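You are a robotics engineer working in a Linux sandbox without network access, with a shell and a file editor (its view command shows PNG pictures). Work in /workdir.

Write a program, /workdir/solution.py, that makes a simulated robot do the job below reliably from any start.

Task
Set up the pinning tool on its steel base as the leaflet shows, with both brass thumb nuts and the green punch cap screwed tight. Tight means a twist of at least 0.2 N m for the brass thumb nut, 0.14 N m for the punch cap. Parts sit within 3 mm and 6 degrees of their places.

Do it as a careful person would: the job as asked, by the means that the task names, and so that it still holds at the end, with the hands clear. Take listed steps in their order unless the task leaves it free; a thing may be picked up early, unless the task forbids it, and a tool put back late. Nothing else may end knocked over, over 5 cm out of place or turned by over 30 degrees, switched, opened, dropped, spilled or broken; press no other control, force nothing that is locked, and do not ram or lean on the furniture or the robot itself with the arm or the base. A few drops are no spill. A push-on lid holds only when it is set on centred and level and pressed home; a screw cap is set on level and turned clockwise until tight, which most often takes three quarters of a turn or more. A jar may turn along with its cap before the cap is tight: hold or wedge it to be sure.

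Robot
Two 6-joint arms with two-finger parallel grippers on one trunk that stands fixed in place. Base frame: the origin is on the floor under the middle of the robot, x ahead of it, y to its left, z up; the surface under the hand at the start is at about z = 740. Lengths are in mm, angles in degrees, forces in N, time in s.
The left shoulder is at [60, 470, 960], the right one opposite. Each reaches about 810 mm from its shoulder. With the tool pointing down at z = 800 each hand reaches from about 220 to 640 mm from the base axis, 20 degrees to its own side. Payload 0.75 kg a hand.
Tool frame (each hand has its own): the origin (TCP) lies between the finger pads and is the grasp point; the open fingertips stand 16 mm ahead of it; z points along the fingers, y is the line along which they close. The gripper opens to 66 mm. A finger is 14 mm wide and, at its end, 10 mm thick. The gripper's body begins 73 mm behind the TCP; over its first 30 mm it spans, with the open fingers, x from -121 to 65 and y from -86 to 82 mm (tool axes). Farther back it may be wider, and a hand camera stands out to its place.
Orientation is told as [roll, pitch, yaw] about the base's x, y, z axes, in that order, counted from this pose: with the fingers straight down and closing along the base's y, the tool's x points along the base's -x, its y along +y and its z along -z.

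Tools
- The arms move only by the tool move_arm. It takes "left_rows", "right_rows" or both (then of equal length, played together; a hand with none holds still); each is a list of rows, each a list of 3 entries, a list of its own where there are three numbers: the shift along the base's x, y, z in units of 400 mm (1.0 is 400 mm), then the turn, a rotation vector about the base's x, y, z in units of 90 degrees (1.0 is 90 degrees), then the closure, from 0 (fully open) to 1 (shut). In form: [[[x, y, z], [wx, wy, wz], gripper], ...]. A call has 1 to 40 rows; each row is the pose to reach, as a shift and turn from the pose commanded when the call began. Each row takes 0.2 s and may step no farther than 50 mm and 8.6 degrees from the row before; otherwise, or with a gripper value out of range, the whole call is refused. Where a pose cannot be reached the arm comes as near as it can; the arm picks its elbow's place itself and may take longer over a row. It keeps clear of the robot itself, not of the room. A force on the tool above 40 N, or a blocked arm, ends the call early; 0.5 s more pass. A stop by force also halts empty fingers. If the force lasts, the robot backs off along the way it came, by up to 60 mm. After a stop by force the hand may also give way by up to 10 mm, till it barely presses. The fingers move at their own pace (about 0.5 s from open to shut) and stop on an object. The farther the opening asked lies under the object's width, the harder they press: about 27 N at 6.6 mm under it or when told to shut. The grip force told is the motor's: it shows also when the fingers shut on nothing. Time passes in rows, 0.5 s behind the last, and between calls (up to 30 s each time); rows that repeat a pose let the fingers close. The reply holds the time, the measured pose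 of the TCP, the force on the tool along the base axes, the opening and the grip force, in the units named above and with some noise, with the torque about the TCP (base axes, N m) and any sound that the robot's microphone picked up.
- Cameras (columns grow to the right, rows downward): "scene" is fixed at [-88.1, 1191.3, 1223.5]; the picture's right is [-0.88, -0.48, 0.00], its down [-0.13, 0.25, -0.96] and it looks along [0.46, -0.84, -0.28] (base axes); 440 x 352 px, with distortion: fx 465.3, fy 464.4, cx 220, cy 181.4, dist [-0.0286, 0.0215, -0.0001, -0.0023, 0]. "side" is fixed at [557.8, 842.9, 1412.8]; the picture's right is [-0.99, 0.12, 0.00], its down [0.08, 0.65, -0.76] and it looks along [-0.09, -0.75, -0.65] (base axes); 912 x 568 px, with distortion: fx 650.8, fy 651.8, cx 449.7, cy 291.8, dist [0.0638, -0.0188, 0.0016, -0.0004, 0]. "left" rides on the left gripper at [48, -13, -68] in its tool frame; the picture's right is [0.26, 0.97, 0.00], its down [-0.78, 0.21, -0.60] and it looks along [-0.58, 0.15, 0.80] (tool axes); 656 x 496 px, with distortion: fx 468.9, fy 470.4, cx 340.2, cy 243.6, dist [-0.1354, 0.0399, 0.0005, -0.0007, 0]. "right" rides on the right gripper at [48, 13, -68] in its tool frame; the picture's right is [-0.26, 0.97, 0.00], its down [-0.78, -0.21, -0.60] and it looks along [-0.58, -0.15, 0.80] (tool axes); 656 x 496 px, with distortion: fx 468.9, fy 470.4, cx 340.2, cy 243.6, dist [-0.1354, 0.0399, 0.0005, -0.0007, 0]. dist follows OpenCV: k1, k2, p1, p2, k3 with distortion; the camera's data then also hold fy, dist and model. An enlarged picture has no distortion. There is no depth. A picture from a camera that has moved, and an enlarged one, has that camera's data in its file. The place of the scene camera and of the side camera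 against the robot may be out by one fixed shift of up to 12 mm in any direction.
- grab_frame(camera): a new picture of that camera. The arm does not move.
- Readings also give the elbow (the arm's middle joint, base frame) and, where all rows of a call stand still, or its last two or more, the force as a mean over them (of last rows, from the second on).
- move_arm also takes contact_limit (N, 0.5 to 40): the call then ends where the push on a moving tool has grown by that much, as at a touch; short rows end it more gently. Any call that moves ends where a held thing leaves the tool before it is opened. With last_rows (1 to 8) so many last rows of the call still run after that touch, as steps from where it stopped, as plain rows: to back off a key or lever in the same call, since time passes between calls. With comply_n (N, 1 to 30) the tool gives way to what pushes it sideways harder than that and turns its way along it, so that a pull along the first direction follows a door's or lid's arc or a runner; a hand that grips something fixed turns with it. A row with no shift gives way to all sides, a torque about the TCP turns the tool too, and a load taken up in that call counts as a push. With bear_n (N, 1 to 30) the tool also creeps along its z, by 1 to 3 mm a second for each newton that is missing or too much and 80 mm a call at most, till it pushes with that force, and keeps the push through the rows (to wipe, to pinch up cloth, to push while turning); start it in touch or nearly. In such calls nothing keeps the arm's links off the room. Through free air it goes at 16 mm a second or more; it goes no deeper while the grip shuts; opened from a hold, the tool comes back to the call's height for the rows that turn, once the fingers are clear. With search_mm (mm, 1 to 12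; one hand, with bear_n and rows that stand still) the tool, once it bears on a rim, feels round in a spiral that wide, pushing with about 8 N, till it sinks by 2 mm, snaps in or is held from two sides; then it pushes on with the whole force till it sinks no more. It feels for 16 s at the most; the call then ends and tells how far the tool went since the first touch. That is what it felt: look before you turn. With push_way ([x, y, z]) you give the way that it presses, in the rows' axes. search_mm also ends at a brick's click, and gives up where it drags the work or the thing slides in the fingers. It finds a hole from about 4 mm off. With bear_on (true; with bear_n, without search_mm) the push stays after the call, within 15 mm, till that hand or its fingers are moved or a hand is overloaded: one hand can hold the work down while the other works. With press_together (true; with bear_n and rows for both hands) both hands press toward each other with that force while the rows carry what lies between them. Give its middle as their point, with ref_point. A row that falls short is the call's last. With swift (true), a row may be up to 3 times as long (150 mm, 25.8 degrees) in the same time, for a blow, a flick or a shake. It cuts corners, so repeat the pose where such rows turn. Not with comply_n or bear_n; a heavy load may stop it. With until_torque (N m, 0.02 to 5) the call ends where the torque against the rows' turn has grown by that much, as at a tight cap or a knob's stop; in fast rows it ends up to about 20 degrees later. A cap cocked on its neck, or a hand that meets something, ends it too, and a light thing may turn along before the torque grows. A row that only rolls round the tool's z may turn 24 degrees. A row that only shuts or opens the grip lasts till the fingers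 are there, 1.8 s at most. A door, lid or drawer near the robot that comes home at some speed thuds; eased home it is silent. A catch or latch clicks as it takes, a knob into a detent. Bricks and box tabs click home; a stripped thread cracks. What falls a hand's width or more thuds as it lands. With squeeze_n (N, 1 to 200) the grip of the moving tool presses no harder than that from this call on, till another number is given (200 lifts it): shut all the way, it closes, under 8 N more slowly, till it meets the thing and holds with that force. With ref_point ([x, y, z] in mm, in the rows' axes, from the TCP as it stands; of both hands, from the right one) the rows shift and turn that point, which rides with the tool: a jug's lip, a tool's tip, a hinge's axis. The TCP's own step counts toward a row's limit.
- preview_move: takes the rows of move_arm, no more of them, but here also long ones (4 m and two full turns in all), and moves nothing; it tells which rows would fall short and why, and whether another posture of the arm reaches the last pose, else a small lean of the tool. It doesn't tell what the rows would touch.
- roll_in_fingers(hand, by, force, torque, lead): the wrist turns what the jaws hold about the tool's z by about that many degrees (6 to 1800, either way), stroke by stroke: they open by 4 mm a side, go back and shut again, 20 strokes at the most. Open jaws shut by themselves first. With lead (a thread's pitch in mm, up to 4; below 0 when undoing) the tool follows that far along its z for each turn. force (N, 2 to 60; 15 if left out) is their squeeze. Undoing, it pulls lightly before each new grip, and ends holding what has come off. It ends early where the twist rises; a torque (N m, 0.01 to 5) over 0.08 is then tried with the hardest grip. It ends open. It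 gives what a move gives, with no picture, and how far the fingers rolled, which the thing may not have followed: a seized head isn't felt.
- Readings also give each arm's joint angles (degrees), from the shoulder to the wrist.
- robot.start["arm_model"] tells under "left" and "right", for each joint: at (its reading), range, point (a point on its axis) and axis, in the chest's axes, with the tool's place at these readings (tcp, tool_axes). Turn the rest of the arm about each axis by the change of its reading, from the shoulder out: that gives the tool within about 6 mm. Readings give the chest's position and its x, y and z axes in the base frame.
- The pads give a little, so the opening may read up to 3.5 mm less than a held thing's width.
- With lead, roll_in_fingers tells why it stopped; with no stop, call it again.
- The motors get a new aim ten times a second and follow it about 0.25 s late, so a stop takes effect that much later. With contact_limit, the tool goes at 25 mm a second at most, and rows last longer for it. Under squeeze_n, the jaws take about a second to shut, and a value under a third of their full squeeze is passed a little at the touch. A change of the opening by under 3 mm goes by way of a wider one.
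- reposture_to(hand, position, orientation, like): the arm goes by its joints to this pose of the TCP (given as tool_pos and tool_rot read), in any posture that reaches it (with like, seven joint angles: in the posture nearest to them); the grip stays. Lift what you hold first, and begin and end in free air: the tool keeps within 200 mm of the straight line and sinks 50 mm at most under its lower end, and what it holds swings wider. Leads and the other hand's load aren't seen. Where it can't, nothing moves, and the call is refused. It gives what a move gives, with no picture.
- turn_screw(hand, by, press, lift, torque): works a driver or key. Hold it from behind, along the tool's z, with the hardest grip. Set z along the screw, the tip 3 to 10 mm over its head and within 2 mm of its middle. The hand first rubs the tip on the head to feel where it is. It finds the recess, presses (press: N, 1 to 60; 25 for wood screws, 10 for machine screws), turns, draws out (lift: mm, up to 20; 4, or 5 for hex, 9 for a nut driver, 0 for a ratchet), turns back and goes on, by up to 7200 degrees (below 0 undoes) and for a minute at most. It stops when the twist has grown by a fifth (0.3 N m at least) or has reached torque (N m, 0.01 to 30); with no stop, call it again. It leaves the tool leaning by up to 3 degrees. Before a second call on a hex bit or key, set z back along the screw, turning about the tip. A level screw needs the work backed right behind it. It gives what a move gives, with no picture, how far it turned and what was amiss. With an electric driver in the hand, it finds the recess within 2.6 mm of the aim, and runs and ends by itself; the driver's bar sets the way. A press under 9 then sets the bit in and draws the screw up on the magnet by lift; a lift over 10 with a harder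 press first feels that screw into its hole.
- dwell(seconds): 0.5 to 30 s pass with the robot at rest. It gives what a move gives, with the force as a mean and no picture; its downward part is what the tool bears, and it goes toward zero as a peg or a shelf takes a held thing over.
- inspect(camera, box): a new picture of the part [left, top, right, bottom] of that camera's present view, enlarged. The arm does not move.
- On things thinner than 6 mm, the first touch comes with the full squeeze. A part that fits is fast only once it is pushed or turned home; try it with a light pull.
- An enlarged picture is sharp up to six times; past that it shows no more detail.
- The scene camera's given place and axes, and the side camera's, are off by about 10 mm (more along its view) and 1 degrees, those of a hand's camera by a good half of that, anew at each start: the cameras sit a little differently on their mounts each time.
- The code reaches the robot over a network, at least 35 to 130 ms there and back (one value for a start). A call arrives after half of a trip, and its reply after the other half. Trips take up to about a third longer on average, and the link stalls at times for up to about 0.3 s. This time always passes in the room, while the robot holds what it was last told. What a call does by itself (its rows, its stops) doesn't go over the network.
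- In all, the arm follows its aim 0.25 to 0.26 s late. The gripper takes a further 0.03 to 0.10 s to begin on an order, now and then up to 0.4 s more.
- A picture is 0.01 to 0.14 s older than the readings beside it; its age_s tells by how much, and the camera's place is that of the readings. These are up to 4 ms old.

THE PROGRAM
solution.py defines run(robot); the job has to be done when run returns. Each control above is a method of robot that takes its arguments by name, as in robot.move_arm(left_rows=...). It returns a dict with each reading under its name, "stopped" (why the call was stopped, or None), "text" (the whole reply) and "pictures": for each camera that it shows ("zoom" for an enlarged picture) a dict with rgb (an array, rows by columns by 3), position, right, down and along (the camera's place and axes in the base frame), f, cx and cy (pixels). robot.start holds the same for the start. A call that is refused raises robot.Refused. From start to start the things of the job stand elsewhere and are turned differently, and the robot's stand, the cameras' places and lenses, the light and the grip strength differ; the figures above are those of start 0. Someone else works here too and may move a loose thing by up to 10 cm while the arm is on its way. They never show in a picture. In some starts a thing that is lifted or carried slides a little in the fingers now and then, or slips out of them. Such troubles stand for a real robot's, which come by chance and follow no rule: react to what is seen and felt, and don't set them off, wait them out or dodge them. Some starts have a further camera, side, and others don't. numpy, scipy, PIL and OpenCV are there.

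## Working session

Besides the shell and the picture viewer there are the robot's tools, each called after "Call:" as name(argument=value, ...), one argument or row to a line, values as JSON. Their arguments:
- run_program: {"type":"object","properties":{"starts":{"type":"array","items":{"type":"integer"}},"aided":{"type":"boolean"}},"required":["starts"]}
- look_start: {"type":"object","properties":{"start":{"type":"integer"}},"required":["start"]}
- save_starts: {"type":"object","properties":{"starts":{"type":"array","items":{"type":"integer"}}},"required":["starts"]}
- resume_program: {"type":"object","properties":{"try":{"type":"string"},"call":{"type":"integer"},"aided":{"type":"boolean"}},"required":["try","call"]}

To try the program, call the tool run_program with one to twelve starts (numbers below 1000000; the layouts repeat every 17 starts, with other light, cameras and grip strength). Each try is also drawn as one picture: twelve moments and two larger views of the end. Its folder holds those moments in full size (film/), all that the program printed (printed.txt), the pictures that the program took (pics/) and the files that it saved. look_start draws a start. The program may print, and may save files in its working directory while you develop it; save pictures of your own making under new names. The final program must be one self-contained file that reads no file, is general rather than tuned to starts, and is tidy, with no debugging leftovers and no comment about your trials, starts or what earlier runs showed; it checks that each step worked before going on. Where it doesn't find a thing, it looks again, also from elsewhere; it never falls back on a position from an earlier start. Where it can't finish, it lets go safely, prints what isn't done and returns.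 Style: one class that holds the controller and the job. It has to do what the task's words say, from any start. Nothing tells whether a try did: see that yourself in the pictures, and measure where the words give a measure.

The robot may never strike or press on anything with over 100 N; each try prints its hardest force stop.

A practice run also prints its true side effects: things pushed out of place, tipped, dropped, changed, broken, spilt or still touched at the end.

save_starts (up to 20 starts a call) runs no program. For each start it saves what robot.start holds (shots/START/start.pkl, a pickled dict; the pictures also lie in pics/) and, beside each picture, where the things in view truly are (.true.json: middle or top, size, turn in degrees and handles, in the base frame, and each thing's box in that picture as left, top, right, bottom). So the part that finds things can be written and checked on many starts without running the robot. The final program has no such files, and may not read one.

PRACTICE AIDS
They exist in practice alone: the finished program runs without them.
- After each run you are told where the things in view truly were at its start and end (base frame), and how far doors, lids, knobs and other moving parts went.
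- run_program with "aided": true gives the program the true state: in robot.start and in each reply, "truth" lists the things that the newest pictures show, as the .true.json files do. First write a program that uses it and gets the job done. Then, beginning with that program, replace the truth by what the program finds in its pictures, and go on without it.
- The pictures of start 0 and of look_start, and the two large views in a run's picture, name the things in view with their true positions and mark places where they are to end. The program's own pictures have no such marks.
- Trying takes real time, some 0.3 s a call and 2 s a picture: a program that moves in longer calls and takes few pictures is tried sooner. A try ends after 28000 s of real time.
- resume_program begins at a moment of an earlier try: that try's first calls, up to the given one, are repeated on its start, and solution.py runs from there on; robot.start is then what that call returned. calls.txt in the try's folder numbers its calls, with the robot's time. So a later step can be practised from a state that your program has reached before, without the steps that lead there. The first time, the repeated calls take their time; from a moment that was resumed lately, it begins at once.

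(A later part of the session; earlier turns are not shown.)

```bash
cd /workdir; cat src/g_plan.py src/h_work.py
```

```text
    # ------------------------------------------------------------ choosing grips

    def pose_costs(self, hand, tools, opening, thing, standoff=False):
        """How ill each of an array of working poses suits an arm; infinite where it cannot be taken."""
        q, balls = self.joints_for(hand, tools), hand_balls(hand, opening)
        costs = np.full(tools.shape[:-2], np.inf)
        fits = within_limits(q) & within_limits(self.joints_for(hand, raised(tools, 30)), 3 * DEG)
        if fits.any():
            q, gaps = np.degrees(q[fits]), self.clearance(tools[fits], balls, [thing], on_table=12)
            if standoff:
                gaps = np.minimum(gaps, self.clearance(tools[fits] @ pose(-STANDOFF * Z), balls, [thing]) - 2)
            costs[fits] = ((np.maximum(58 - q[:, 2], 0) / 11) ** 2 + (np.maximum(q[:, 1] - 62, 0) / 4) ** 2
                           + (q[:, 3] / 30) ** 2 + (q[:, 5] / 120) ** 4
                           + np.where(gaps > 0.5, 12 * np.exp(-gaps / 4), np.inf))
        return costs

    def grip_poses(self, kind, T, point, axis, dip):
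        """The tool poses that hold a part lying at T, in rows that differ only by its symmetry; and each row's lean."""
        place = apply(T, np.array([point], float))[0]
        if axis is None and abs(T[2, 2]) > 0.7:
            yaws = np.arange(0, 360, 6)[None] if SHAPES[kind].round else np.arange(0, 360, 20)[:, None]
        else:
            way = np.cross(Z, T[:3, 2]) if axis is None else T[:3, :3] @ axis
            yaws = np.arctan2(-way[0], way[1]) / DEG + np.array([[0], [180]])[:2 if abs(way[2]) < 0.4 else 0]
        dip, leaning = min(dip, place[2] - self.table - 1.5), []
        for lean in LEANS:
            pads = apply(pointing_down(0 * Z, 0, lean), PAD)
            low = pads[:, 2].min()
            contact = np.average(pads, 0, np.exp(-((pads[:, 2] - low - dip) / 2.5) ** 2))
            leaning.append(pointing_down([-contact[0], 0, -low - dip], 0, lean))
        turned = np.reshape([pose(place, yaw * DEG * Z) for yaw in yaws.ravel()], (*yaws.shape, 4, 4))
        tools = turned[None] @ np.array(leaning)[:, None, None]
        return tools.reshape(-1, yaws.shape[1], 4, 4), np.repeat(LEANS, len(yaws))

    def picks(self, thing, T):
        """The ways to take a part lying at T, the cheapest first."""
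        options = []
        for point, axis, width, dip, penalty in GRIPS[thing.kind]:
            tools, leans = self.grip_poses(thing.kind, T, point, axis, dip)
            opening = min(width + 14, OPEN)
            for hand in HANDS:
                costs = self.pose_costs(hand, tools, opening, thing, standoff=True)
                options += [Record(hand=hand, grip=inv(T) @ row[own.argmin()], width=width, opening=opening,
                                   point=np.array(point, float), axis=axis, cost=own.min() + penalty + (lean / 18) ** 2)
                            for row, own, lean in zip(tools, costs, leans) if np.isfinite(own.min())]
        return sorted(options, key=lambda option: option.cost)

    def goal_costs(self, thing, option, goals):
        """The cost of putting a part, held in this way, at each of the goal poses."""
        costs = self.pose_costs(option.hand, goals @ option.grip, option.width + RELEASE, thing)
        if thing.kind in TIGHT and goals[..., 2, 3].min() > self.table + 10:
            turned = self.pose_costs(option.hand, goals @ spin(Z, -60) @ option.grip, option.width + RELEASE, thing)
            costs += 0.5 * np.minimum(turned, 20)
        return costs

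    def plan_carry(self, thing, T, goals, limit=np.inf):
        """The cheapest way to take a part from T to one of the goal poses with a single grip."""
        best = Record(total=np.inf)
        for option in self.picks(thing, T):
            if option.cost < min(best.total, limit):
                option.total, option.stage = option.cost + self.goal_costs(thing, option, goals).min(), None
                best = min(best, option, key=lambda entry: entry.total)
        return best

    def free_spots(self, thing, count=8):
        """Places on the bare mat where a part can be set down, those nearest to both arms first."""
        grid = np.mgrid[260:640:20, -300:420:20].reshape(2, -1).T
        reach = max(thing.form.size[:2].max() / 2 + 5, 40)
        ring = np.array([reach * share * rot(angle * DEG * Z)[:2, 0] for share in (0.5, 1) for angle in range(0, 360, 30)])
        bare = self.mat_seen(self.views, (grid[:, None] + ring).reshape(-1, 2))[0].reshape(len(grid), -1)
        spots = np.array([pose([*place, self.table]) for place in grid])
        free = (bare.mean(1) > 0.9) & (self.clearance(spots, np.array([[0, 0, 10, reach], [0, 0, 100, 0]]), [thing], 1) > 4)
        chosen = []
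        for spot in sorted(spots[free], key=lambda T: max(norm(T[:3, 3] - shoulder) for shoulder in SHOULDER.values())):
            if all(norm(spot[:3, 3] - other[:3, 3]) > 55 for other in chosen):
                chosen.append(spot)
        return chosen[:count]

    def plan_relay(self, thing, options, goals, limit=np.inf):
        """The cheapest first carry to a spot on the mat from which the goal is reached with a second grip."""
        best, rest, spots = Record(total=limit), RESTS.get(thing.kind, [UPRIGHT])[0], self.free_spots(thing)
        if not spots or not options:
            return Record(total=np.inf)
        yaws = (0,) if thing.form.round and rest is UPRIGHT else range(0, 360, 30)
        places = np.array([spot @ spin(Z, yaw) @ rest for spot in spots for yaw in yaws])
        stages = places[:, None] @ SYMMETRIES[thing.kind]
        options = options[:10] + options[10::4]
        costs = np.array([option.cost + self.goal_costs(thing, option, stages) for option in options])
        firsts = costs.min((0, 2))
        for index in np.argsort(firsts)[:48]:
            if firsts[index] < best.total:
                total = firsts[index] + self.plan_carry(thing, places[index], goals, best.total - firsts[index]).total
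                if total < best.total:
                    which, turn = np.unravel_index(costs[:, index].argmin(), costs[:, index].shape)
                    best = Record(**{**vars(options[which]), "total": total, "stage": stages[index, turn]})
        return best if best.total < limit else Record(total=np.inf)

    def plan(self, thing, goals):
        """The way to get a part to its goal: with one grip, or by way of the mat where that is clearly easier."""
        direct = self.plan_carry(thing, thing.pose, goals)
        if direct.total < 15:
            return direct
        relay = self.plan_relay(thing, self.picks(thing, thing.pose), goals, direct.total - 7)
        return min(direct, relay, key=lambda entry: entry.total)

    def plan_early_move(self, thing):
        """A carry to the mat for a part that the half-built tool would wall in, or None."""
        now, frames = self.picks(thing, thing.pose), {"base": self.of("base")[0].pose}
        for step in STEPS:
            frames[step.kind] = frames[step.support] @ pose(step.place)
            if step.kind == thing.kind:
                break
            self.planned.append(Record(form=SHAPES[step.kind], pose=frames[step.kind], holder=None))
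        later, plan = self.picks(thing, thing.pose), None
        if now and (not later or later[0].cost > now[0].cost + 7):
            plan = self.plan_relay(thing, now, raised(frames[step.kind], step.drop) @ SYMMETRIES[step.kind])
        self.planned = []
        return plan if plan and np.isfinite(plan.total) else None

    # ------------------------------------------------------------ taking and setting down

    def look(self, hand, thing, doubt):
        """Takes a picture and refines the estimate; tells whether the thing is where it is thought to be."""
        fits = self.absorb(self.take_view(hand), {thing.name: [doubt]})
        self.log("look", {name: round(result.score, 2) for name, result in fits.items() if result})
        return fits[thing.name] is not None and fits[thing.name].score > GOOD_FIT

    def look_at_loose(self, hand, thing):
        own = own_axes(thing.pose)
        return self.look(hand, thing, own @ spread(4, 0.1, 0.3, 6) @ own.T)

    def look_at_held(self, thing):
        return self.look(thing.holder, thing, self.in_fingers(thing, [2.5, 0.1, 2.5], [1, 6, 1]))

    @staticmethod
    def in_fingers(thing, shifts, turns):
        """Covariance of a held part's pose for shifts and turns (degrees) along the tool's axes, about the pads."""
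        own = adjoint(inv(thing.pose) @ pose(9 * Z))
        return own @ np.diag(np.r_[shifts, np.radians(turns)] ** 2) @ own.T

    def take_hold(self, hand, thing, option):
        """Makes the part ride with the tool; the shut fingers have centred and squared it."""
        held = inv(self.tool(hand)) @ thing.pose
        point, across = apply(held, option.point[None])[0], held[:3, :3] @ option.grip[:3, 1]
        if option.axis is None:
            across = Y - held[:3, 2] * held[1, 2]
        held = pose(point * [1, 0, 1], np.cross(across / norm(across), Y)) @ pose(-point) @ held
        thing.pose, thing.holder, self.arms[hand].held = held, hand, thing
        self.derive(thing, held, 0, self.in_fingers(thing, [0.7, 0.25, 0.6], [0.7, 1.2, 0.7]))

    def fetch(self, thing, option):
        """Looks at a part from near by, grips it and lifts it."""
        hand, arm = option.hand, self.arms[option.hand]
        self.travel(hand, thing.pose @ option.grip @ pose(-STANDOFF * Z), option.opening)
        for back in (16, 0):
            if not self.look_at_loose(hand, thing):
                raise Trouble(f"the {thing.name} is not where it was")
            T = thing.pose @ option.grip @ pose(-back * Z)
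            self.slide(hand, T)
            self.learn(hand)
            self.steer(hand, T, 2.0 if back else 1.2, point=10 * Z)
        self.set_fingers(hand, 0, rows=5)
        self.log("gripped", thing.name, arm.width, option.width)
        if not -4.5 < arm.width - option.width < 2:
            self.let_go(hand, option.opening)
            raise Trouble(f"the fingers did not close on the {thing.name}")
        self.take_hold(hand, thing, option)
        self.slide(hand, raised(self.tool(hand), 34 if thing.kind == "pillar" else 24), pace=10)
        self.learn(hand)

    def let_go(self, hand, opening, support=None):
        """Opens the fingers and lifts the hand clear; what it held stays on its support."""
        arm = self.arms[hand]
        if arm.held:
            thing, T = arm.held, self.place_of(arm.held)
            thing.holder = arm.held = None
            self.set_down(thing, T, spread(0.7, 0.7, 1, 1), support)
        self.set_fingers(hand, opening)
        self.slide(hand, raised(self.tool(hand), 30))
        self.learn(hand)

    def push_load(self, hand, force):
        """What to add to the joint commands for the tool to bear down with this force."""
        return -force * self.point_rates(hand, self.arms[hand].q, 0 * Z)[0][2] / STIFFNESS

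    def lower(self, thing, height, force, stride):
        """Feeds a held part straight down to a height, pushing harder where it sticks; gives what is left to go."""
        hand, push = thing.holder, 0
        arm, line = self.arms[hand], self.tool(hand)
        left = self.place_of(thing)[2, 3] - height
        while left > 0.8 and push <= force:
            step = min(left, stride)
            line[2, 3] = self.tool(hand)[2, 3] - step
            aim = self.joints_for(hand, line)
            aim[[0, 3, 5]] = np.where(np.abs(aim - arm.q) < 0.4 * DEG, arm.q, aim)[[0, 3, 5]]
            reply = self.drive(hand, [aim], 4 + push, self.push_load(hand, push))
            before, left = left, self.place_of(thing)[2, 3] - height
            self.log("  lower", push, left, self.place_of(thing)[:2, 3], reply[hand + "_ft_force"])
            push += 3 * (before - left < 0.35 * step)
        return left

    def bear(self, hand, force):
        """Stays where the tool is and bears down with this force."""
        arm = self.arms[hand]
        command = arm.q + arm.bias + arm.side * SLACK * (force > 0) + self.push_load(hand, force)
        return self.play(hand, self.glide(hand, arm.command, command, 6))

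    def hover(self, thing, goal, height):
        """The tool's pose that holds the part at this height over a goal pose."""
        return raised(goal, height) @ inv(thing.pose)

    def stage(self, thing, option):
        """Sets the held part down on the mat."""
        hand = thing.holder
        self.travel(hand, self.hover(thing, option.stage, 25))
        if not self.look_at_held(thing):
            raise Trouble(f"the {thing.name} is not seen in the fingers")
        self.steer(hand, self.hover(thing, option.stage, 12), 3)
        self.lower(thing, option.stage[2, 3] - 2, 0, 6)
        self.bear(hand, 0)
        place = self.place_of(thing)[:3, 3] - option.stage[:3, 3]
        self.let_go(hand, option.opening)
        self.set_down(thing, pose(place * [1, 1, 0]) @ option.stage, spread(1, 0.1, 0.1, 2))

    # ------------------------------------------------------------ fitting

    def seat_of(self, step):
        """Where a step's part is to go; springs and bar are aimed at the tops of the pillars as they stand."""
        T = self.of(step.support)[0].pose @ pose(step.place)
        if step.kind in ("spring", "bar"):
            tops = sorted((apply(pillar.pose, 85 * Z[None])[0] for pillar in self.of("pillar")),
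                          key=lambda top: (top - T[:3, 3]) @ T[:3, 0])
            if step.kind == "spring":
                T[:2, 3] = tops[int(step.place[0] > 0)][:2]
            else:
                way = tops[1] - tops[0]
                T = pose([*np.mean(tops, 0)[:2], T[2, 3]], np.arctan2(way[1], way[0]) * Z)
        return T

    def engage(self, thing, step, option):
        """Brings the held part over its pin or hole and feels it in; gives how it is turned about its axis."""
        hand, option.grip = thing.holder, inv(thing.pose)
        turns = SYMMETRIES[step.kind]
        turn = turns[self.goal_costs(thing, option, raised(self.seat_of(step), step.drop) @ turns).argmin()]
        self.travel(hand, self.hover(thing, self.seat_of(step) @ turn, step.entry + 24))
        for attempt in range(5):
            if not self.look_at_held(thing):
                raise Trouble(f"the {thing.name} is not seen in the fingers")
            for height, tolerance in ((step.entry + 13, 2.5), (step.entry + 4, 2.5)):
                self.slide(hand, self.hover(thing, self.seat_of(step) @ turn, height), pace=8)
                self.learn(hand)
                self.steer(hand, self.hover(thing, self.seat_of(step) @ turn, height), tolerance, thing.pose[:3, 3], 2)
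            self.look_at_held(thing)
            self.align(hand, self.hover(thing, self.seat_of(step) @ turn, step.entry + 4), thing.pose[:3, 3])
            self.log("seat", self.seat_of(step)[:3, 3], "part", self.place_of(thing)[:3, 3])
            left = self.lower(thing, self.seat_of(step)[2, 3] + step.entry - 6, 6, 5)
            if left < 3 or step.kind in TIGHT:
                return turn
            self.slide(hand, raised(self.tool(hand), 20))
            self.learn(hand)
        raise Trouble(f"the {thing.name} does not go in")

    def insert(self, thing, step, option):
        hand, support = thing.holder, self.of(step.support)[0]
        self.engage(thing, step, option)
        if step.kind in TIGHT:
            self.screw(thing, step, option)
        else:
            left = self.lower(thing, self.seat_of(step)[2, 3] + (step.drop or -3), 9, 12)
            self.log("seated", thing.name, left, (inv(support.pose) @ self.place_of(thing))[:3, 3])
        self.bear(hand, 0)
        turn = inv(support.pose) @ self.place_of(thing)
        self.let_go(hand, option.width + RELEASE, support)
        yaw = np.arctan2(turn[1, 0], turn[0, 0]) / DEG
        self.set_down(thing, support.pose @ pose(step.place) @ spin(Z, yaw), spread(0.4, 0.5, 0.7, 2), support)
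        seen = self.look(hand, thing, spread(0.5, 6, 2, 4))
        self.log("placed", thing.name, seen, untwist(inv(support.pose) @ thing.pose) * [1, 1, 1, 57, 57, 57])
        thing.placed = True

    def screw(self, thing, step, option):
        hand = thing.holder
        arm = self.arms[hand]
        for stroke in range(4):
            axis = self.place_of(thing)[:3, 3]
            start = self.tool(hand)
            aims = [self.joints_for(hand, pose(axis) @ spin(Z, -angle) @ pose(-axis) @ start) for angle in (10, 20, 30)]
            reply = self.drive(hand, aims, 10, self.push_load(hand, 3), until_torque=0.3)
            self.log("stroke", (inv(self.of(step.support)[0].pose) @ self.place_of(thing))[:3, 3], reply[hand + "_wrist_torque"])

    def do_step(self, step):
        goals = raised(self.seat_of(step), step.drop) @ SYMMETRIES[step.kind]
        loose = [thing for thing in self.of(step.kind) if not thing.placed and thing.pose is not None]
        if not loose:
            raise Trouble(f"the {step.kind} is not found")
        thing = min(loose, key=lambda thing: self.plan_carry(thing, thing.pose, goals).total)
        while not thing.placed:
            option = self.plan(thing, goals)
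            if not np.isfinite(option.total):
                raise Trouble(f"the {thing.name} is out of reach")
            self.log("plan", thing.name, option.hand, option.total, option.stage is not None, np.degrees(self.joints_for(option.hand, thing.pose @ option.grip)))
            self.fetch(thing, option)
            if option.stage is None:
                self.insert(thing, step, option)
            else:
                self.stage(thing, option)

    def move_early(self):
        for thing in self.known():
            option = self.plan_early_move(thing) if thing.kind in GRIPS else None
            if option:
                self.fetch(thing, option)
                self.stage(thing, option)
```

```bash
cd /workdir; cat dev/harness.py solution.py dev/off.py dev/build.py dev/mont.py; ls runs dev shots; ls runs/011_start9 | head -30
```

```text
import sys,pickle,time,traceback,os
os.environ.setdefault('OMP_NUM_THREADS','1')
sys.path[:0]=['/workdir','/workdir/dev']
from main import *
import main
cv2.setNumThreads(1)
np.set_printoptions(precision=2,suppress=True,linewidth=220)
NAME={'tool base':'base','nest block':'nest','anvil bush':'bush','strap clamp':'clamp','brass thumb nut':'nut','guide pillar':'pillar','die spring':'spring','top bar':'bar','punch':'punch','punch cap':'cap','leaflet':'leaflet'}
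class Rec:
    def __init__(s,robot,n=0): s._r=robot; s.start=robot.start; s.Refused=robot.Refused; s.n=n; s.L=[]; s.f=open('log.txt','w',buffering=1); s.truth=[]; s.t=0
    def __getattr__(s,name):
        def call(**kw):
            rep=getattr(s._r,name)(**kw); s.n+=1; s.t=rep.get('t',s.t)
            d={k:v for k,v in rep.items() if k!='pictures'}; d['pics']={c:{k:v for k,v in p.items() if k!='rgb'} for c,p in rep.get('pictures',{}).items()}
            d.update(name=name,n=s.n,kw=kw); s.L.append(d)
            if rep.get('truth'): s.truth=rep['truth']
            txt=rep.get('text','')
            extra=[l for l in txt.split('\n') if l and not l.startswith(('t:','left_','right_','chest','truth'))]
            if name!='grab_frame' and extra: s.f.write(f'{s.n} TEXT {extra}\n')
            return rep
        return call
def fmt(w):
    if isinstance(w,(float,np.floating)): return f'{w:.2f}'
    return str(w).replace('np.float64','').replace('\n',' ')
def snapshot(job): return pickle.dumps((job.arms,job.things,job.table,job.covariance))
class Dev(PinningToolJob):
    def log(s,*w): s.robot.f.write(f'{s.robot.n} '+' '.join(fmt(x) for x in w)+'\n')
    def absorb(s,view,doubts=None):
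        r=super().absorb(view,doubts)
        if doubts is not None: s.robot.L[-1]['state']=snapshot(s); s.robot.L[-1]['view']={k:v for k,v in vars(view).items() if k not in('rgb','field','colours')}
        return r
    def truth(s,kinds=None):
        s.log('TRUTH',[(NAME[t['name']],t['centre'],t['yaw'],t['tilt'],t['foot_top_z']) for t in s.robot.truth if t['name'] in NAME and (not kinds or NAME[t['name']] in kinds)])
    def checkpoint(s,tag):
        s.log('CHECKPOINT',tag,'t',s.robot.t,'cpu',time.process_time())
        d={k:v for k,v in vars(s).items() if k not in('robot','views')}
        if s.views and not os.path.exists('views.pkl'): pickle.dump([Record(**{**vars(v),'field':None,'colours':None}) for v in s.views],open('views.pkl','wb'))
        pickle.dump(d,open(f'ck_{s.robot.n}.pkl','wb')); pickle.dump(s.robot.L,open('log.pkl','wb'))
    @classmethod
    def resume(cls,robot,run,n):
        s=cls.__new__(cls); vars(s).update(pickle.load(open(f'/workdir/runs/{run}/ck_{n}.pkl','rb'))); s.robot=Rec(robot,n)
        s.views=pickle.load(open(f'/workdir/runs/{run}/views.pkl','rb'))
        for v in s.views: v.field,v.colours=edge_field(v.rgb),colour_masks(v.rgb)
        for t in s.things: t.form=SHAPES[t.kind]
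        return s
def guarded(job,f):
    try: f()
    except Exception: tb=traceback.format_exc(); job.log(tb); print(tb[-600:])
    job.checkpoint('end')
import sys; sys.path.insert(0,'/workdir/dev')
from harness import *
def run(robot):
    job=Dev(Rec(robot))
    def f():
        job.start_arms(); job.log('parked',[np.degrees(a.q-a.command) for a in job.arms.values()])
        job.survey(); job.checkpoint('survey')
        for i,step in enumerate(STEPS[:5]):
            job.do_step(step); job.truth([step.kind,'base']); job.checkpoint(i)
    guarded(job,f)
import sys,glob,pickle,json,time; sys.path[:0]=['/workdir','/workdir/dev']
from main import *
import main
from vis0 import grid
np.set_printoptions(precision=2,suppress=True,linewidth=200)
NAME={'tool base':'base','nest block':'nest','anvil bush':'bush','strap clamp':'clamp','brass thumb nut':'nut','guide pillar':'pillar','die spring':'spring','top bar':'bar','punch':'punch','punch cap':'cap','leaflet':'leaflet'}
def load(run,cls=PinningToolJob):
    L=pickle.load(open(run+'/log.pkl','rb')); fs=sorted(f for f in glob.glob(run+'/pics/*.png') if '/000_' not in f)
    job=cls(Record(start={**L[0],'pictures':L[0]['pics']})); V=[]; k=0; truth={}
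    for d in L:
        for t in d.get('truth',[]):
            if t['name'] in NAME: truth[(NAME[t['name']],tuple(t['centre']))]=t
        if d is L[0]: continue
        for h in HANDS:
            if h+'_width' in d: job.arms[h].width=d[h+'_width']
        for c,p in d['pics'].items():
            v=job.make_view(c,dict(p,rgb=cv2.imread(fs[k])[...,::-1].copy())); v.file=fs[k]; V.append(v); k+=1
    return job,V,[(k[0],t) for k,t in truth.items()]
def true_pose(kind,t):
    c=t['centre']
    if kind=='punch': return pose([c[0],c[1],740])@spin(Z,t['yaw']-90)@RESTS['punch'][0]
    return pose([c[0],c[1],t['foot_top_z'][0]])@spin(Z,t['yaw'])
def draw(job,v,items=None,scale=1,gamma=.8):
    im=cv2.resize((255*(v.rgb[...,::-1]/255.)**gamma).astype(np.uint8),None,fx=scale,fy=scale,interpolation=cv2.INTER_CUBIC if scale>1 else cv2.INTER_AREA); cam=job.camera(v)[0]
    if items is None: items=[(t.form,(inv(job.arms[v.hand].mount) if t.holder else inv(cam))@t.pose,job.cover(v,[t]),(255,0,255)) for t in job.known() if t.holder in(None,v.hand)]
    for form,C,cov,col in items:
        for u in trace(v,form,C,cov).pixels: cv2.circle(im,tuple(np.round(((u+.5)*scale-.5)*8).astype(int).tolist()),5,col,-1,cv2.LINE_AA,3)
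    return im
import glob
open('/workdir/main.py','w').write(''.join(open(f).read() for f in sorted(glob.glob('/workdir/src/*.py'))))
import sys
from PIL import Image, ImageDraw
# mont.py out cols width files...
out=sys.argv[1]; cols=int(sys.argv[2]); w=int(sys.argv[3]); fs=sys.argv[4:]
ims=[Image.open(f).convert('RGB') for f in fs]
ims=[i.resize((w,int(i.size[1]*w/i.size[0])),Image.LANCZOS) for i in ims]
h=max(i.size[1] for i in ims)
W=Image.new('RGB',(w*cols,h*((len(ims)+cols-1)//cols)))
for j,i in enumerate(ims):
    ImageDraw.Draw(i).text((3,3),fs[j].split('/')[-1],fill=(255,255,0))
    W.paste(i,((j%cols)*w,(j//cols)*h))
W.save(out)
dev:
__pycache__
attrs.py
basefit.pkl
basefit10.pkl
basefit9.pkl
build.py
cal.pkl
fitkin.py
geo.py
harness.py
kin.py
layouts.py
lib0.py
mont.py
off.py
plot.py
t1.py
t10.py
t11.py
t2.py
t3.py
t4.py
t5.py
t6.py
t7.py
t8.py
t9.py
u1.py
u10.py
u2.py
u3.py
u4.py
u5.py
u6.py
u7.py
u8.py
u9.py
vis0.py

runs:
002_start9
003_start10
003_start9
004_start9
005_start9
006_start10
006_start9
007_start9
008_start9
009_start0
009_start12
009_start14
009_start16
009_start3
009_start4
009_start7
010_start6
010_start9
011_start9

shots:
0
1
10
11
12
13
14
15
16
2
3
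4
5
6
7
8
9
calls.txt
ck_129.pkl
ck_160.pkl
ck_163.pkl
ck_35.pkl
ck_71.pkl
ck_97.pkl
film
film.png
log.pkl
log.txt
pics
printed.txt
solution.py
views.pkl
```

```bash
cd /workdir; grep -v "TEXT\|travel" runs/011_start9/log.txt | cut -c1-260 | sed -n 1,400p | awk 'NR<25 || NR>95'; ls runs/011_start9/film; cat shots/9/pics/000_side.true.json 2>/dev/null | head -c 3000; ls shots/9/pics
```

```text
2 parked [array([-0.43,  0.83,  0.08,  0.11,  0.21, -0.25]), array([ 0.39,  0.6 ,  0.23, -0.13, -0.03,  0.21])]
18 mount 0.93
35 mount 0.94
35 find rack [576.65 311.37] 0.88 0.98 6
35 find base [451.52 126.43] 0.81 1.00 6
35 find spring [462.06 296.87] 0.95 1.00 5
35 find spring [418.06 280.23] 0.95 0.92 5
35 find clamp [ 385.33 -240.9 ] 0.87 0.93 5
35 find bush [348.76 192.81] 0.82 0.90 5
35 find clamp [363.48  40.87] 0.82 0.96 6
35 find punch [556.1  429.71] 0.77 0.96 2
35 find nut [562.73 128.44] 0.73 0.95 6
35 find cap [326.39 -26.93] 0.70 0.94 6
35 find nut [422.87 340.43] 0.68 0.68 5
35 survey [] [array([-0.52,  0.08, -0.11,  2.1 , -0.53, -1.02]), array([ 0.81,  0.69, -1.56, -1.75,  0.71,  0.39])]
35 CHECKPOINT survey t 61.70 cpu 27.03
35 plan nest left 9.15 False [-53.64  62.56  45.65 -12.9   59.75  41.44]
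38 look {'nest': (0.91), 'clamp 1': (0.66), 'cap': (0.17)}
40 steer 1 0.97
41 look {'nest': (0.9), 'clamp 1': (0.62)}
46 steer 4 1.70
47 gripped nest 57.20 58
51 look {'nest': (0.91), 'punch': (0.65), 'spring 1': (0.86), 'spring 2': (0.87), 'nut 2': (0.01)}
53 steer 1 1.77
129 placed clamp 2 True [-55.72 -21.72  31.97   1.78   0.17 179.06]
129 TRUTH [('base', [450.0, 126.0, 768.0], -86.0, 0, [740.0, 796.0]), ('clamp', [384.0, -242.0, 744.0], 8.0, 0, [740.0, 749.0]), ('clamp', [425.0, 180.0, 776.0], -86.0, 0, [772.0, 781.0])]
129 CHECKPOINT 2 t 218.50 cpu 40.03
129 plan clamp 1 right 7.41 False [28.39 48.48 80.4  12.67 81.87 16.02]
132 look {'clamp 1': (0.93)}
134 steer 1 1.10
135 look {'clamp 1': (0.94)}
140 steer 4 1.53
141 gripped clamp 1 19.50 20
144 look {'clamp 1': (0.92), 'base': (0.99), 'nest': (0.92)}
146 steer 1 1.98
147 steer 0 0.97
148 look {'clamp 1': (0.94), 'nest': (0.95)}
148   align 0 [-0.1  -0.37] 0.50
148 seat [434.69  70.01 772.05] part [434.79  70.39 800.54]
149   lower 0 4.75 [435.16  69.01] [-0.7, 0.4, -0.1]
150   lower 0 -0.18 [434.16  69.33] [-1.7, 0.8, 0.7]
151   lower 0 8.72 [434.03  69.31] [-1.1, 0.8, 1.9]
152   lower 0 1.86 [434.89  69.51] [-5.4, -4.1, 1.2]
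153   lower 0 1.79 [434.98  70.15] [0.8, 1.6, 1.2]
154   lower 3 1.90 [434.9   69.96] [3.2, 3.9, 2.6]
155   lower 6 1.70 [434.38  69.27] [2.5, 4.2, 5.8]
156   lower 9 1.17 [434.27  69.46] [-4.4, -4.2, 11.8]
156 seated clamp 1 1.17 [ 56.52 -22.46  30.17]
160 look {'base': (0.89), 'nest': (0.81), 'clamp 1': (0.9)}
160 placed clamp 1 True [ 56.25 -21.59  31.26   0.95  -0.     0.24]
160 TRUTH [('base', [450.0, 126.0, 768.0], -86.0, 0, [740.0, 796.0]), ('clamp', [433.0, 68.0, 776.0], -86.0, 0, [772.0, 781.0]), ('clamp', [425.0, 180.0, 776.0], -86.0, 0, [772.0, 781.0])]
160 CHECKPOINT 3 t 262.20 cpu 41.70
160 plan nut 2 left 2.95 False [-17.81  34.97 100.17   3.51  44.72 -81.3 ]
163 look {'rack': (0.88), 'punch': (0.59), 'nut 2': (0.0)}
163 Traceback (most recent call last):   File "/workdir/dev/harness.py", line 47, in guarded     try: f()          ~^^   File "solution.py", line 9, in f     job.do_step(step); job.truth([step.kind,'base']); job.checkpoint(i)     ~~~~~~~~~~~^^^^^^   File "/wor
163 CHECKPOINT end t 274.50 cpu 45.20
00_0s.png
01_20s.png
02_36s.png
03_57s.png
04_95s.png
05_115s.png
06_128s.png
07_157s.png
08_177s.png
09_208s.png
10_236s.png
11_275s.png
{"time_s": 0.0, "things": [{"name": "tool base", "centre": [450.0, 126.0, 768.0], "size": [176.0, 92.0, 56.0], "yaw": -86.0, "tilt": 0, "foot_top_z": [740.0, 796.0], "box": [350, 262, 455, 375]}, {"name": "nest block", "centre": [398.0, -57.0, 746.0], "size": [84.0, 58.0, 12.0], "yaw": 90.0, "tilt": 0, "foot_top_z": [740.0, 752.0], "box": [454, 222, 507, 267]}, {"name": "anvil bush", "centre": [347.0, 191.0, 752.0], "size": [16.0, 16.0, 24.0], "yaw": 128.0, "tilt": 0, "foot_top_z": [740.0, 764.0], "box": [466, 354, 480, 377]}, {"name": "strap clamp", "centre": [384.0, -242.0, 744.0], "size": [44.0, 20.0, 9.0], "yaw":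 8.0, "tilt": 0, "foot_top_z": [740.0, 749.0], "box": [502, 176, 529, 188]}, {"name": "guide pillar", "centre": [576.0, 368.0, 788.0], "size": [12.0, 12.0, 85.0], "yaw": -90.0, "tilt": 0, "foot_top_z": [746.0, 831.0], "box": [199, 385, 226, 437]}, {"name": "die spring", "centre": [461.0, 295.0, 760.0], "size": [22.0, 21.0, 40.0], "yaw": -178.0, "tilt": 0, "foot_top_z": [740.0, 780.0], "box": [337, 386, 361, 426]}, {"name": "strap clamp", "centre": [362.0, 40.0, 744.0], "size": [44.0, 20.0, 9.0], "yaw": -88.0, "tilt": 0, "foot_top_z": [740.0, 749.0], "box": [479, 276, 500, 303]}, {"name": "guide pillar", "centre": [576.0, 252.0, 788.0], "size": [12.0, 12.0, 85.0], "yaw": -90.0, "tilt": 0, "foot_top_z": [746.0, 831.0], "box": [255, 311, 275, 361]}, {"name": "die spring", "centre": [417.0, 279.0, 760.0], "size": [22.0, 21.0, 40.0], "yaw": 107.0, "tilt": 0, "foot_top_z": [740.0, 780.0], "box": [381, 382, 403, 422]}, {"name": "top bar", "centre": [550.0, -72.0, 752.0], "size": [164.0, 44.0, 24.0], "yaw": -179.0, "tilt": 0, "foot_top_z": [740.0, 764.0], "box": [328, 204, 442, 242]}, {"name": "punch", "centre": [533.0, 428.0, 746.0], "size": [15.0, 15.0, 44.0], "yaw": -92.0, "tilt": 82, "foot_top_z": [735.0, 756.0], "box": [211, 493, 255, 512]}, {"name": "brass thumb nut", "centre": [561.0, 127.0, 747.0], "size": [28.0, 28.0, 15.0], "yaw": -102.0, "tilt": 0, "foot_top_z": [740.0, 755.0], "box": [315, 293, 337, 311]}, {"name": "brass thumb nut", "centre": [422.0, 339.0, 747.0], "size": [28.0, 28.0, 15.0], "yaw": -85.0, "tilt": 0, "foot_top_z": [740.0, 755.0], "box": [356, 436, 384, 464]}, {"name": "punch cap", "centre": [325.0, -28.0, 757.0], "size": [32.0, 32.0, 35.0], "yaw": 126.0, "tilt": 0, "foot_top_z": [740.0, 775.0], "box": [515, 244, 539, 273]}, {"name": "yellow plug", "centre":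 [355.0, -309.0, 746.0], "size": [12.0, 12.0, 52.0], "yaw": 0.0, "tilt": 90, "foot_top_z": [739.0, 753.0], "box": [536, 156, 546, 172]}, {"name": "blue plug", "centre": [390.0, -321.0, 746.0], "size": [12.0, 12.0, 52.0], "yaw": 0.0, "tilt": 90, "foot_top_z": [739.0, 753.0], "box": [516, 150, 527, 166]}]}000_left.json
000_left.png
000_left.true.json
000_right.json
000_right.png
000_right.true.json
000_scene.json
000_scene.png
000_scene.true.json
000_side.json
000_side.png
000_side.true.json
```

View /workdir/runs/011_start9/film.png

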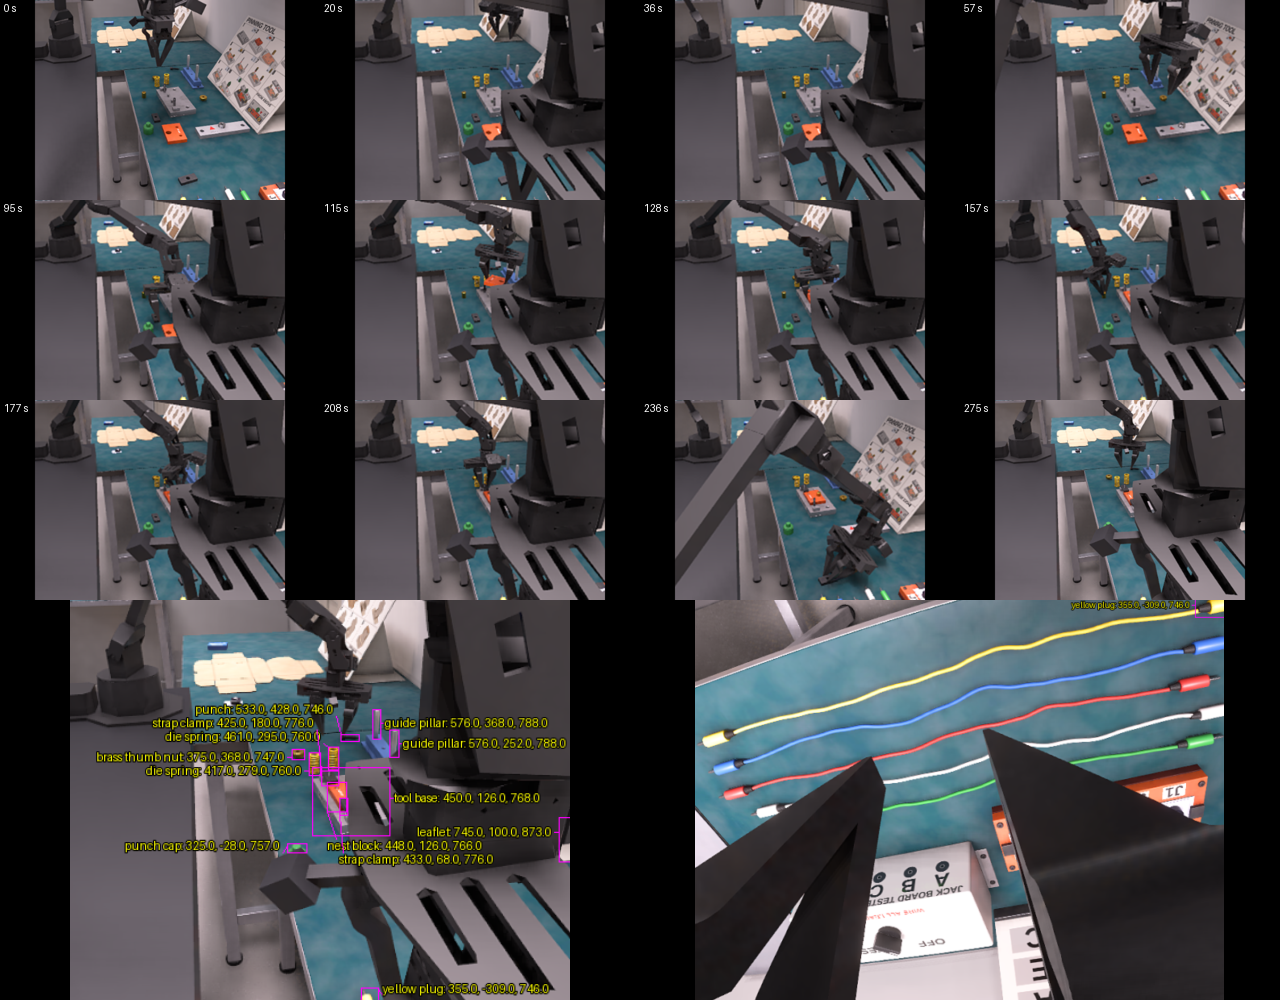

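```bash
cd /workdir; ls runs/002_start9/pics runs/003_start9/pics runs/004_start9/pics | head -100; ls /workdir /tmp/*.png 2>/dev/null | head -80
```

```text
runs/002_start9/pics:
000_left.json
000_left.png
000_right.json
000_right.png
000_scene.json
000_scene.png
000_side.json
000_side.png
001_zoom.json
001_zoom.png
002_zoom.json
002_zoom.png
003_zoom.json
003_zoom.png
004_zoom.json
004_zoom.png
005_zoom.json
005_zoom.png
006_zoom.json
006_zoom.png
007_zoom.json
007_zoom.png
008_zoom.json
008_zoom.png
009_zoom.json
009_zoom.png
010_zoom.json
010_zoom.png
014_left.json
014_left.png

runs/003_start9/pics:
000_left.json
000_left.png
000_right.json
000_right.png
000_scene.json
000_scene.png
000_side.json
000_side.png
116_left.json
116_left.png
118_left.json
118_left.png
121_left.json
121_left.png
123_left.json
123_left.png
125_left.json
125_left.png
128_left.json
128_left.png
130_left.json
130_left.png
133_left.json
133_left.png
135_left.json
135_left.png
138_left.json
138_left.png
140_left.json
140_left.png
142_left.json
142_left.png
145_left.json
145_left.png
147_left.json
147_left.png
149_left.json
149_left.png
152_left.json
152_left.png
154_left.json
154_left.png
156_left.json
156_left.png
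158_left.json
158_left.png
161_left.json
161_left.png
163_left.json
163_left.png
165_left.json
165_left.png
168_left.json
168_left.png
170_left.json
170_left.png
172_left.json
172_left.png
174_left.json
174_left.png

runs/004_start9/pics:
000_left.json
000_left.png
000_right.json
000_right.png
000_scene.json
/workdir:
__pycache__
dev
main.py
pics
runs
shots
solution.py
src
start0
v
```

```bash
cd /workdir; ls v | head -100; python3 dev/mont.py v/leaf.png 4 400 runs/002_start9/pics/00[1-9]_zoom.png runs/002_start9/pics/010_zoom.png runs/002_start9/pics/014_left.png
```

```text
a.png
b.png
side0.png
side12.png
side6.png
```

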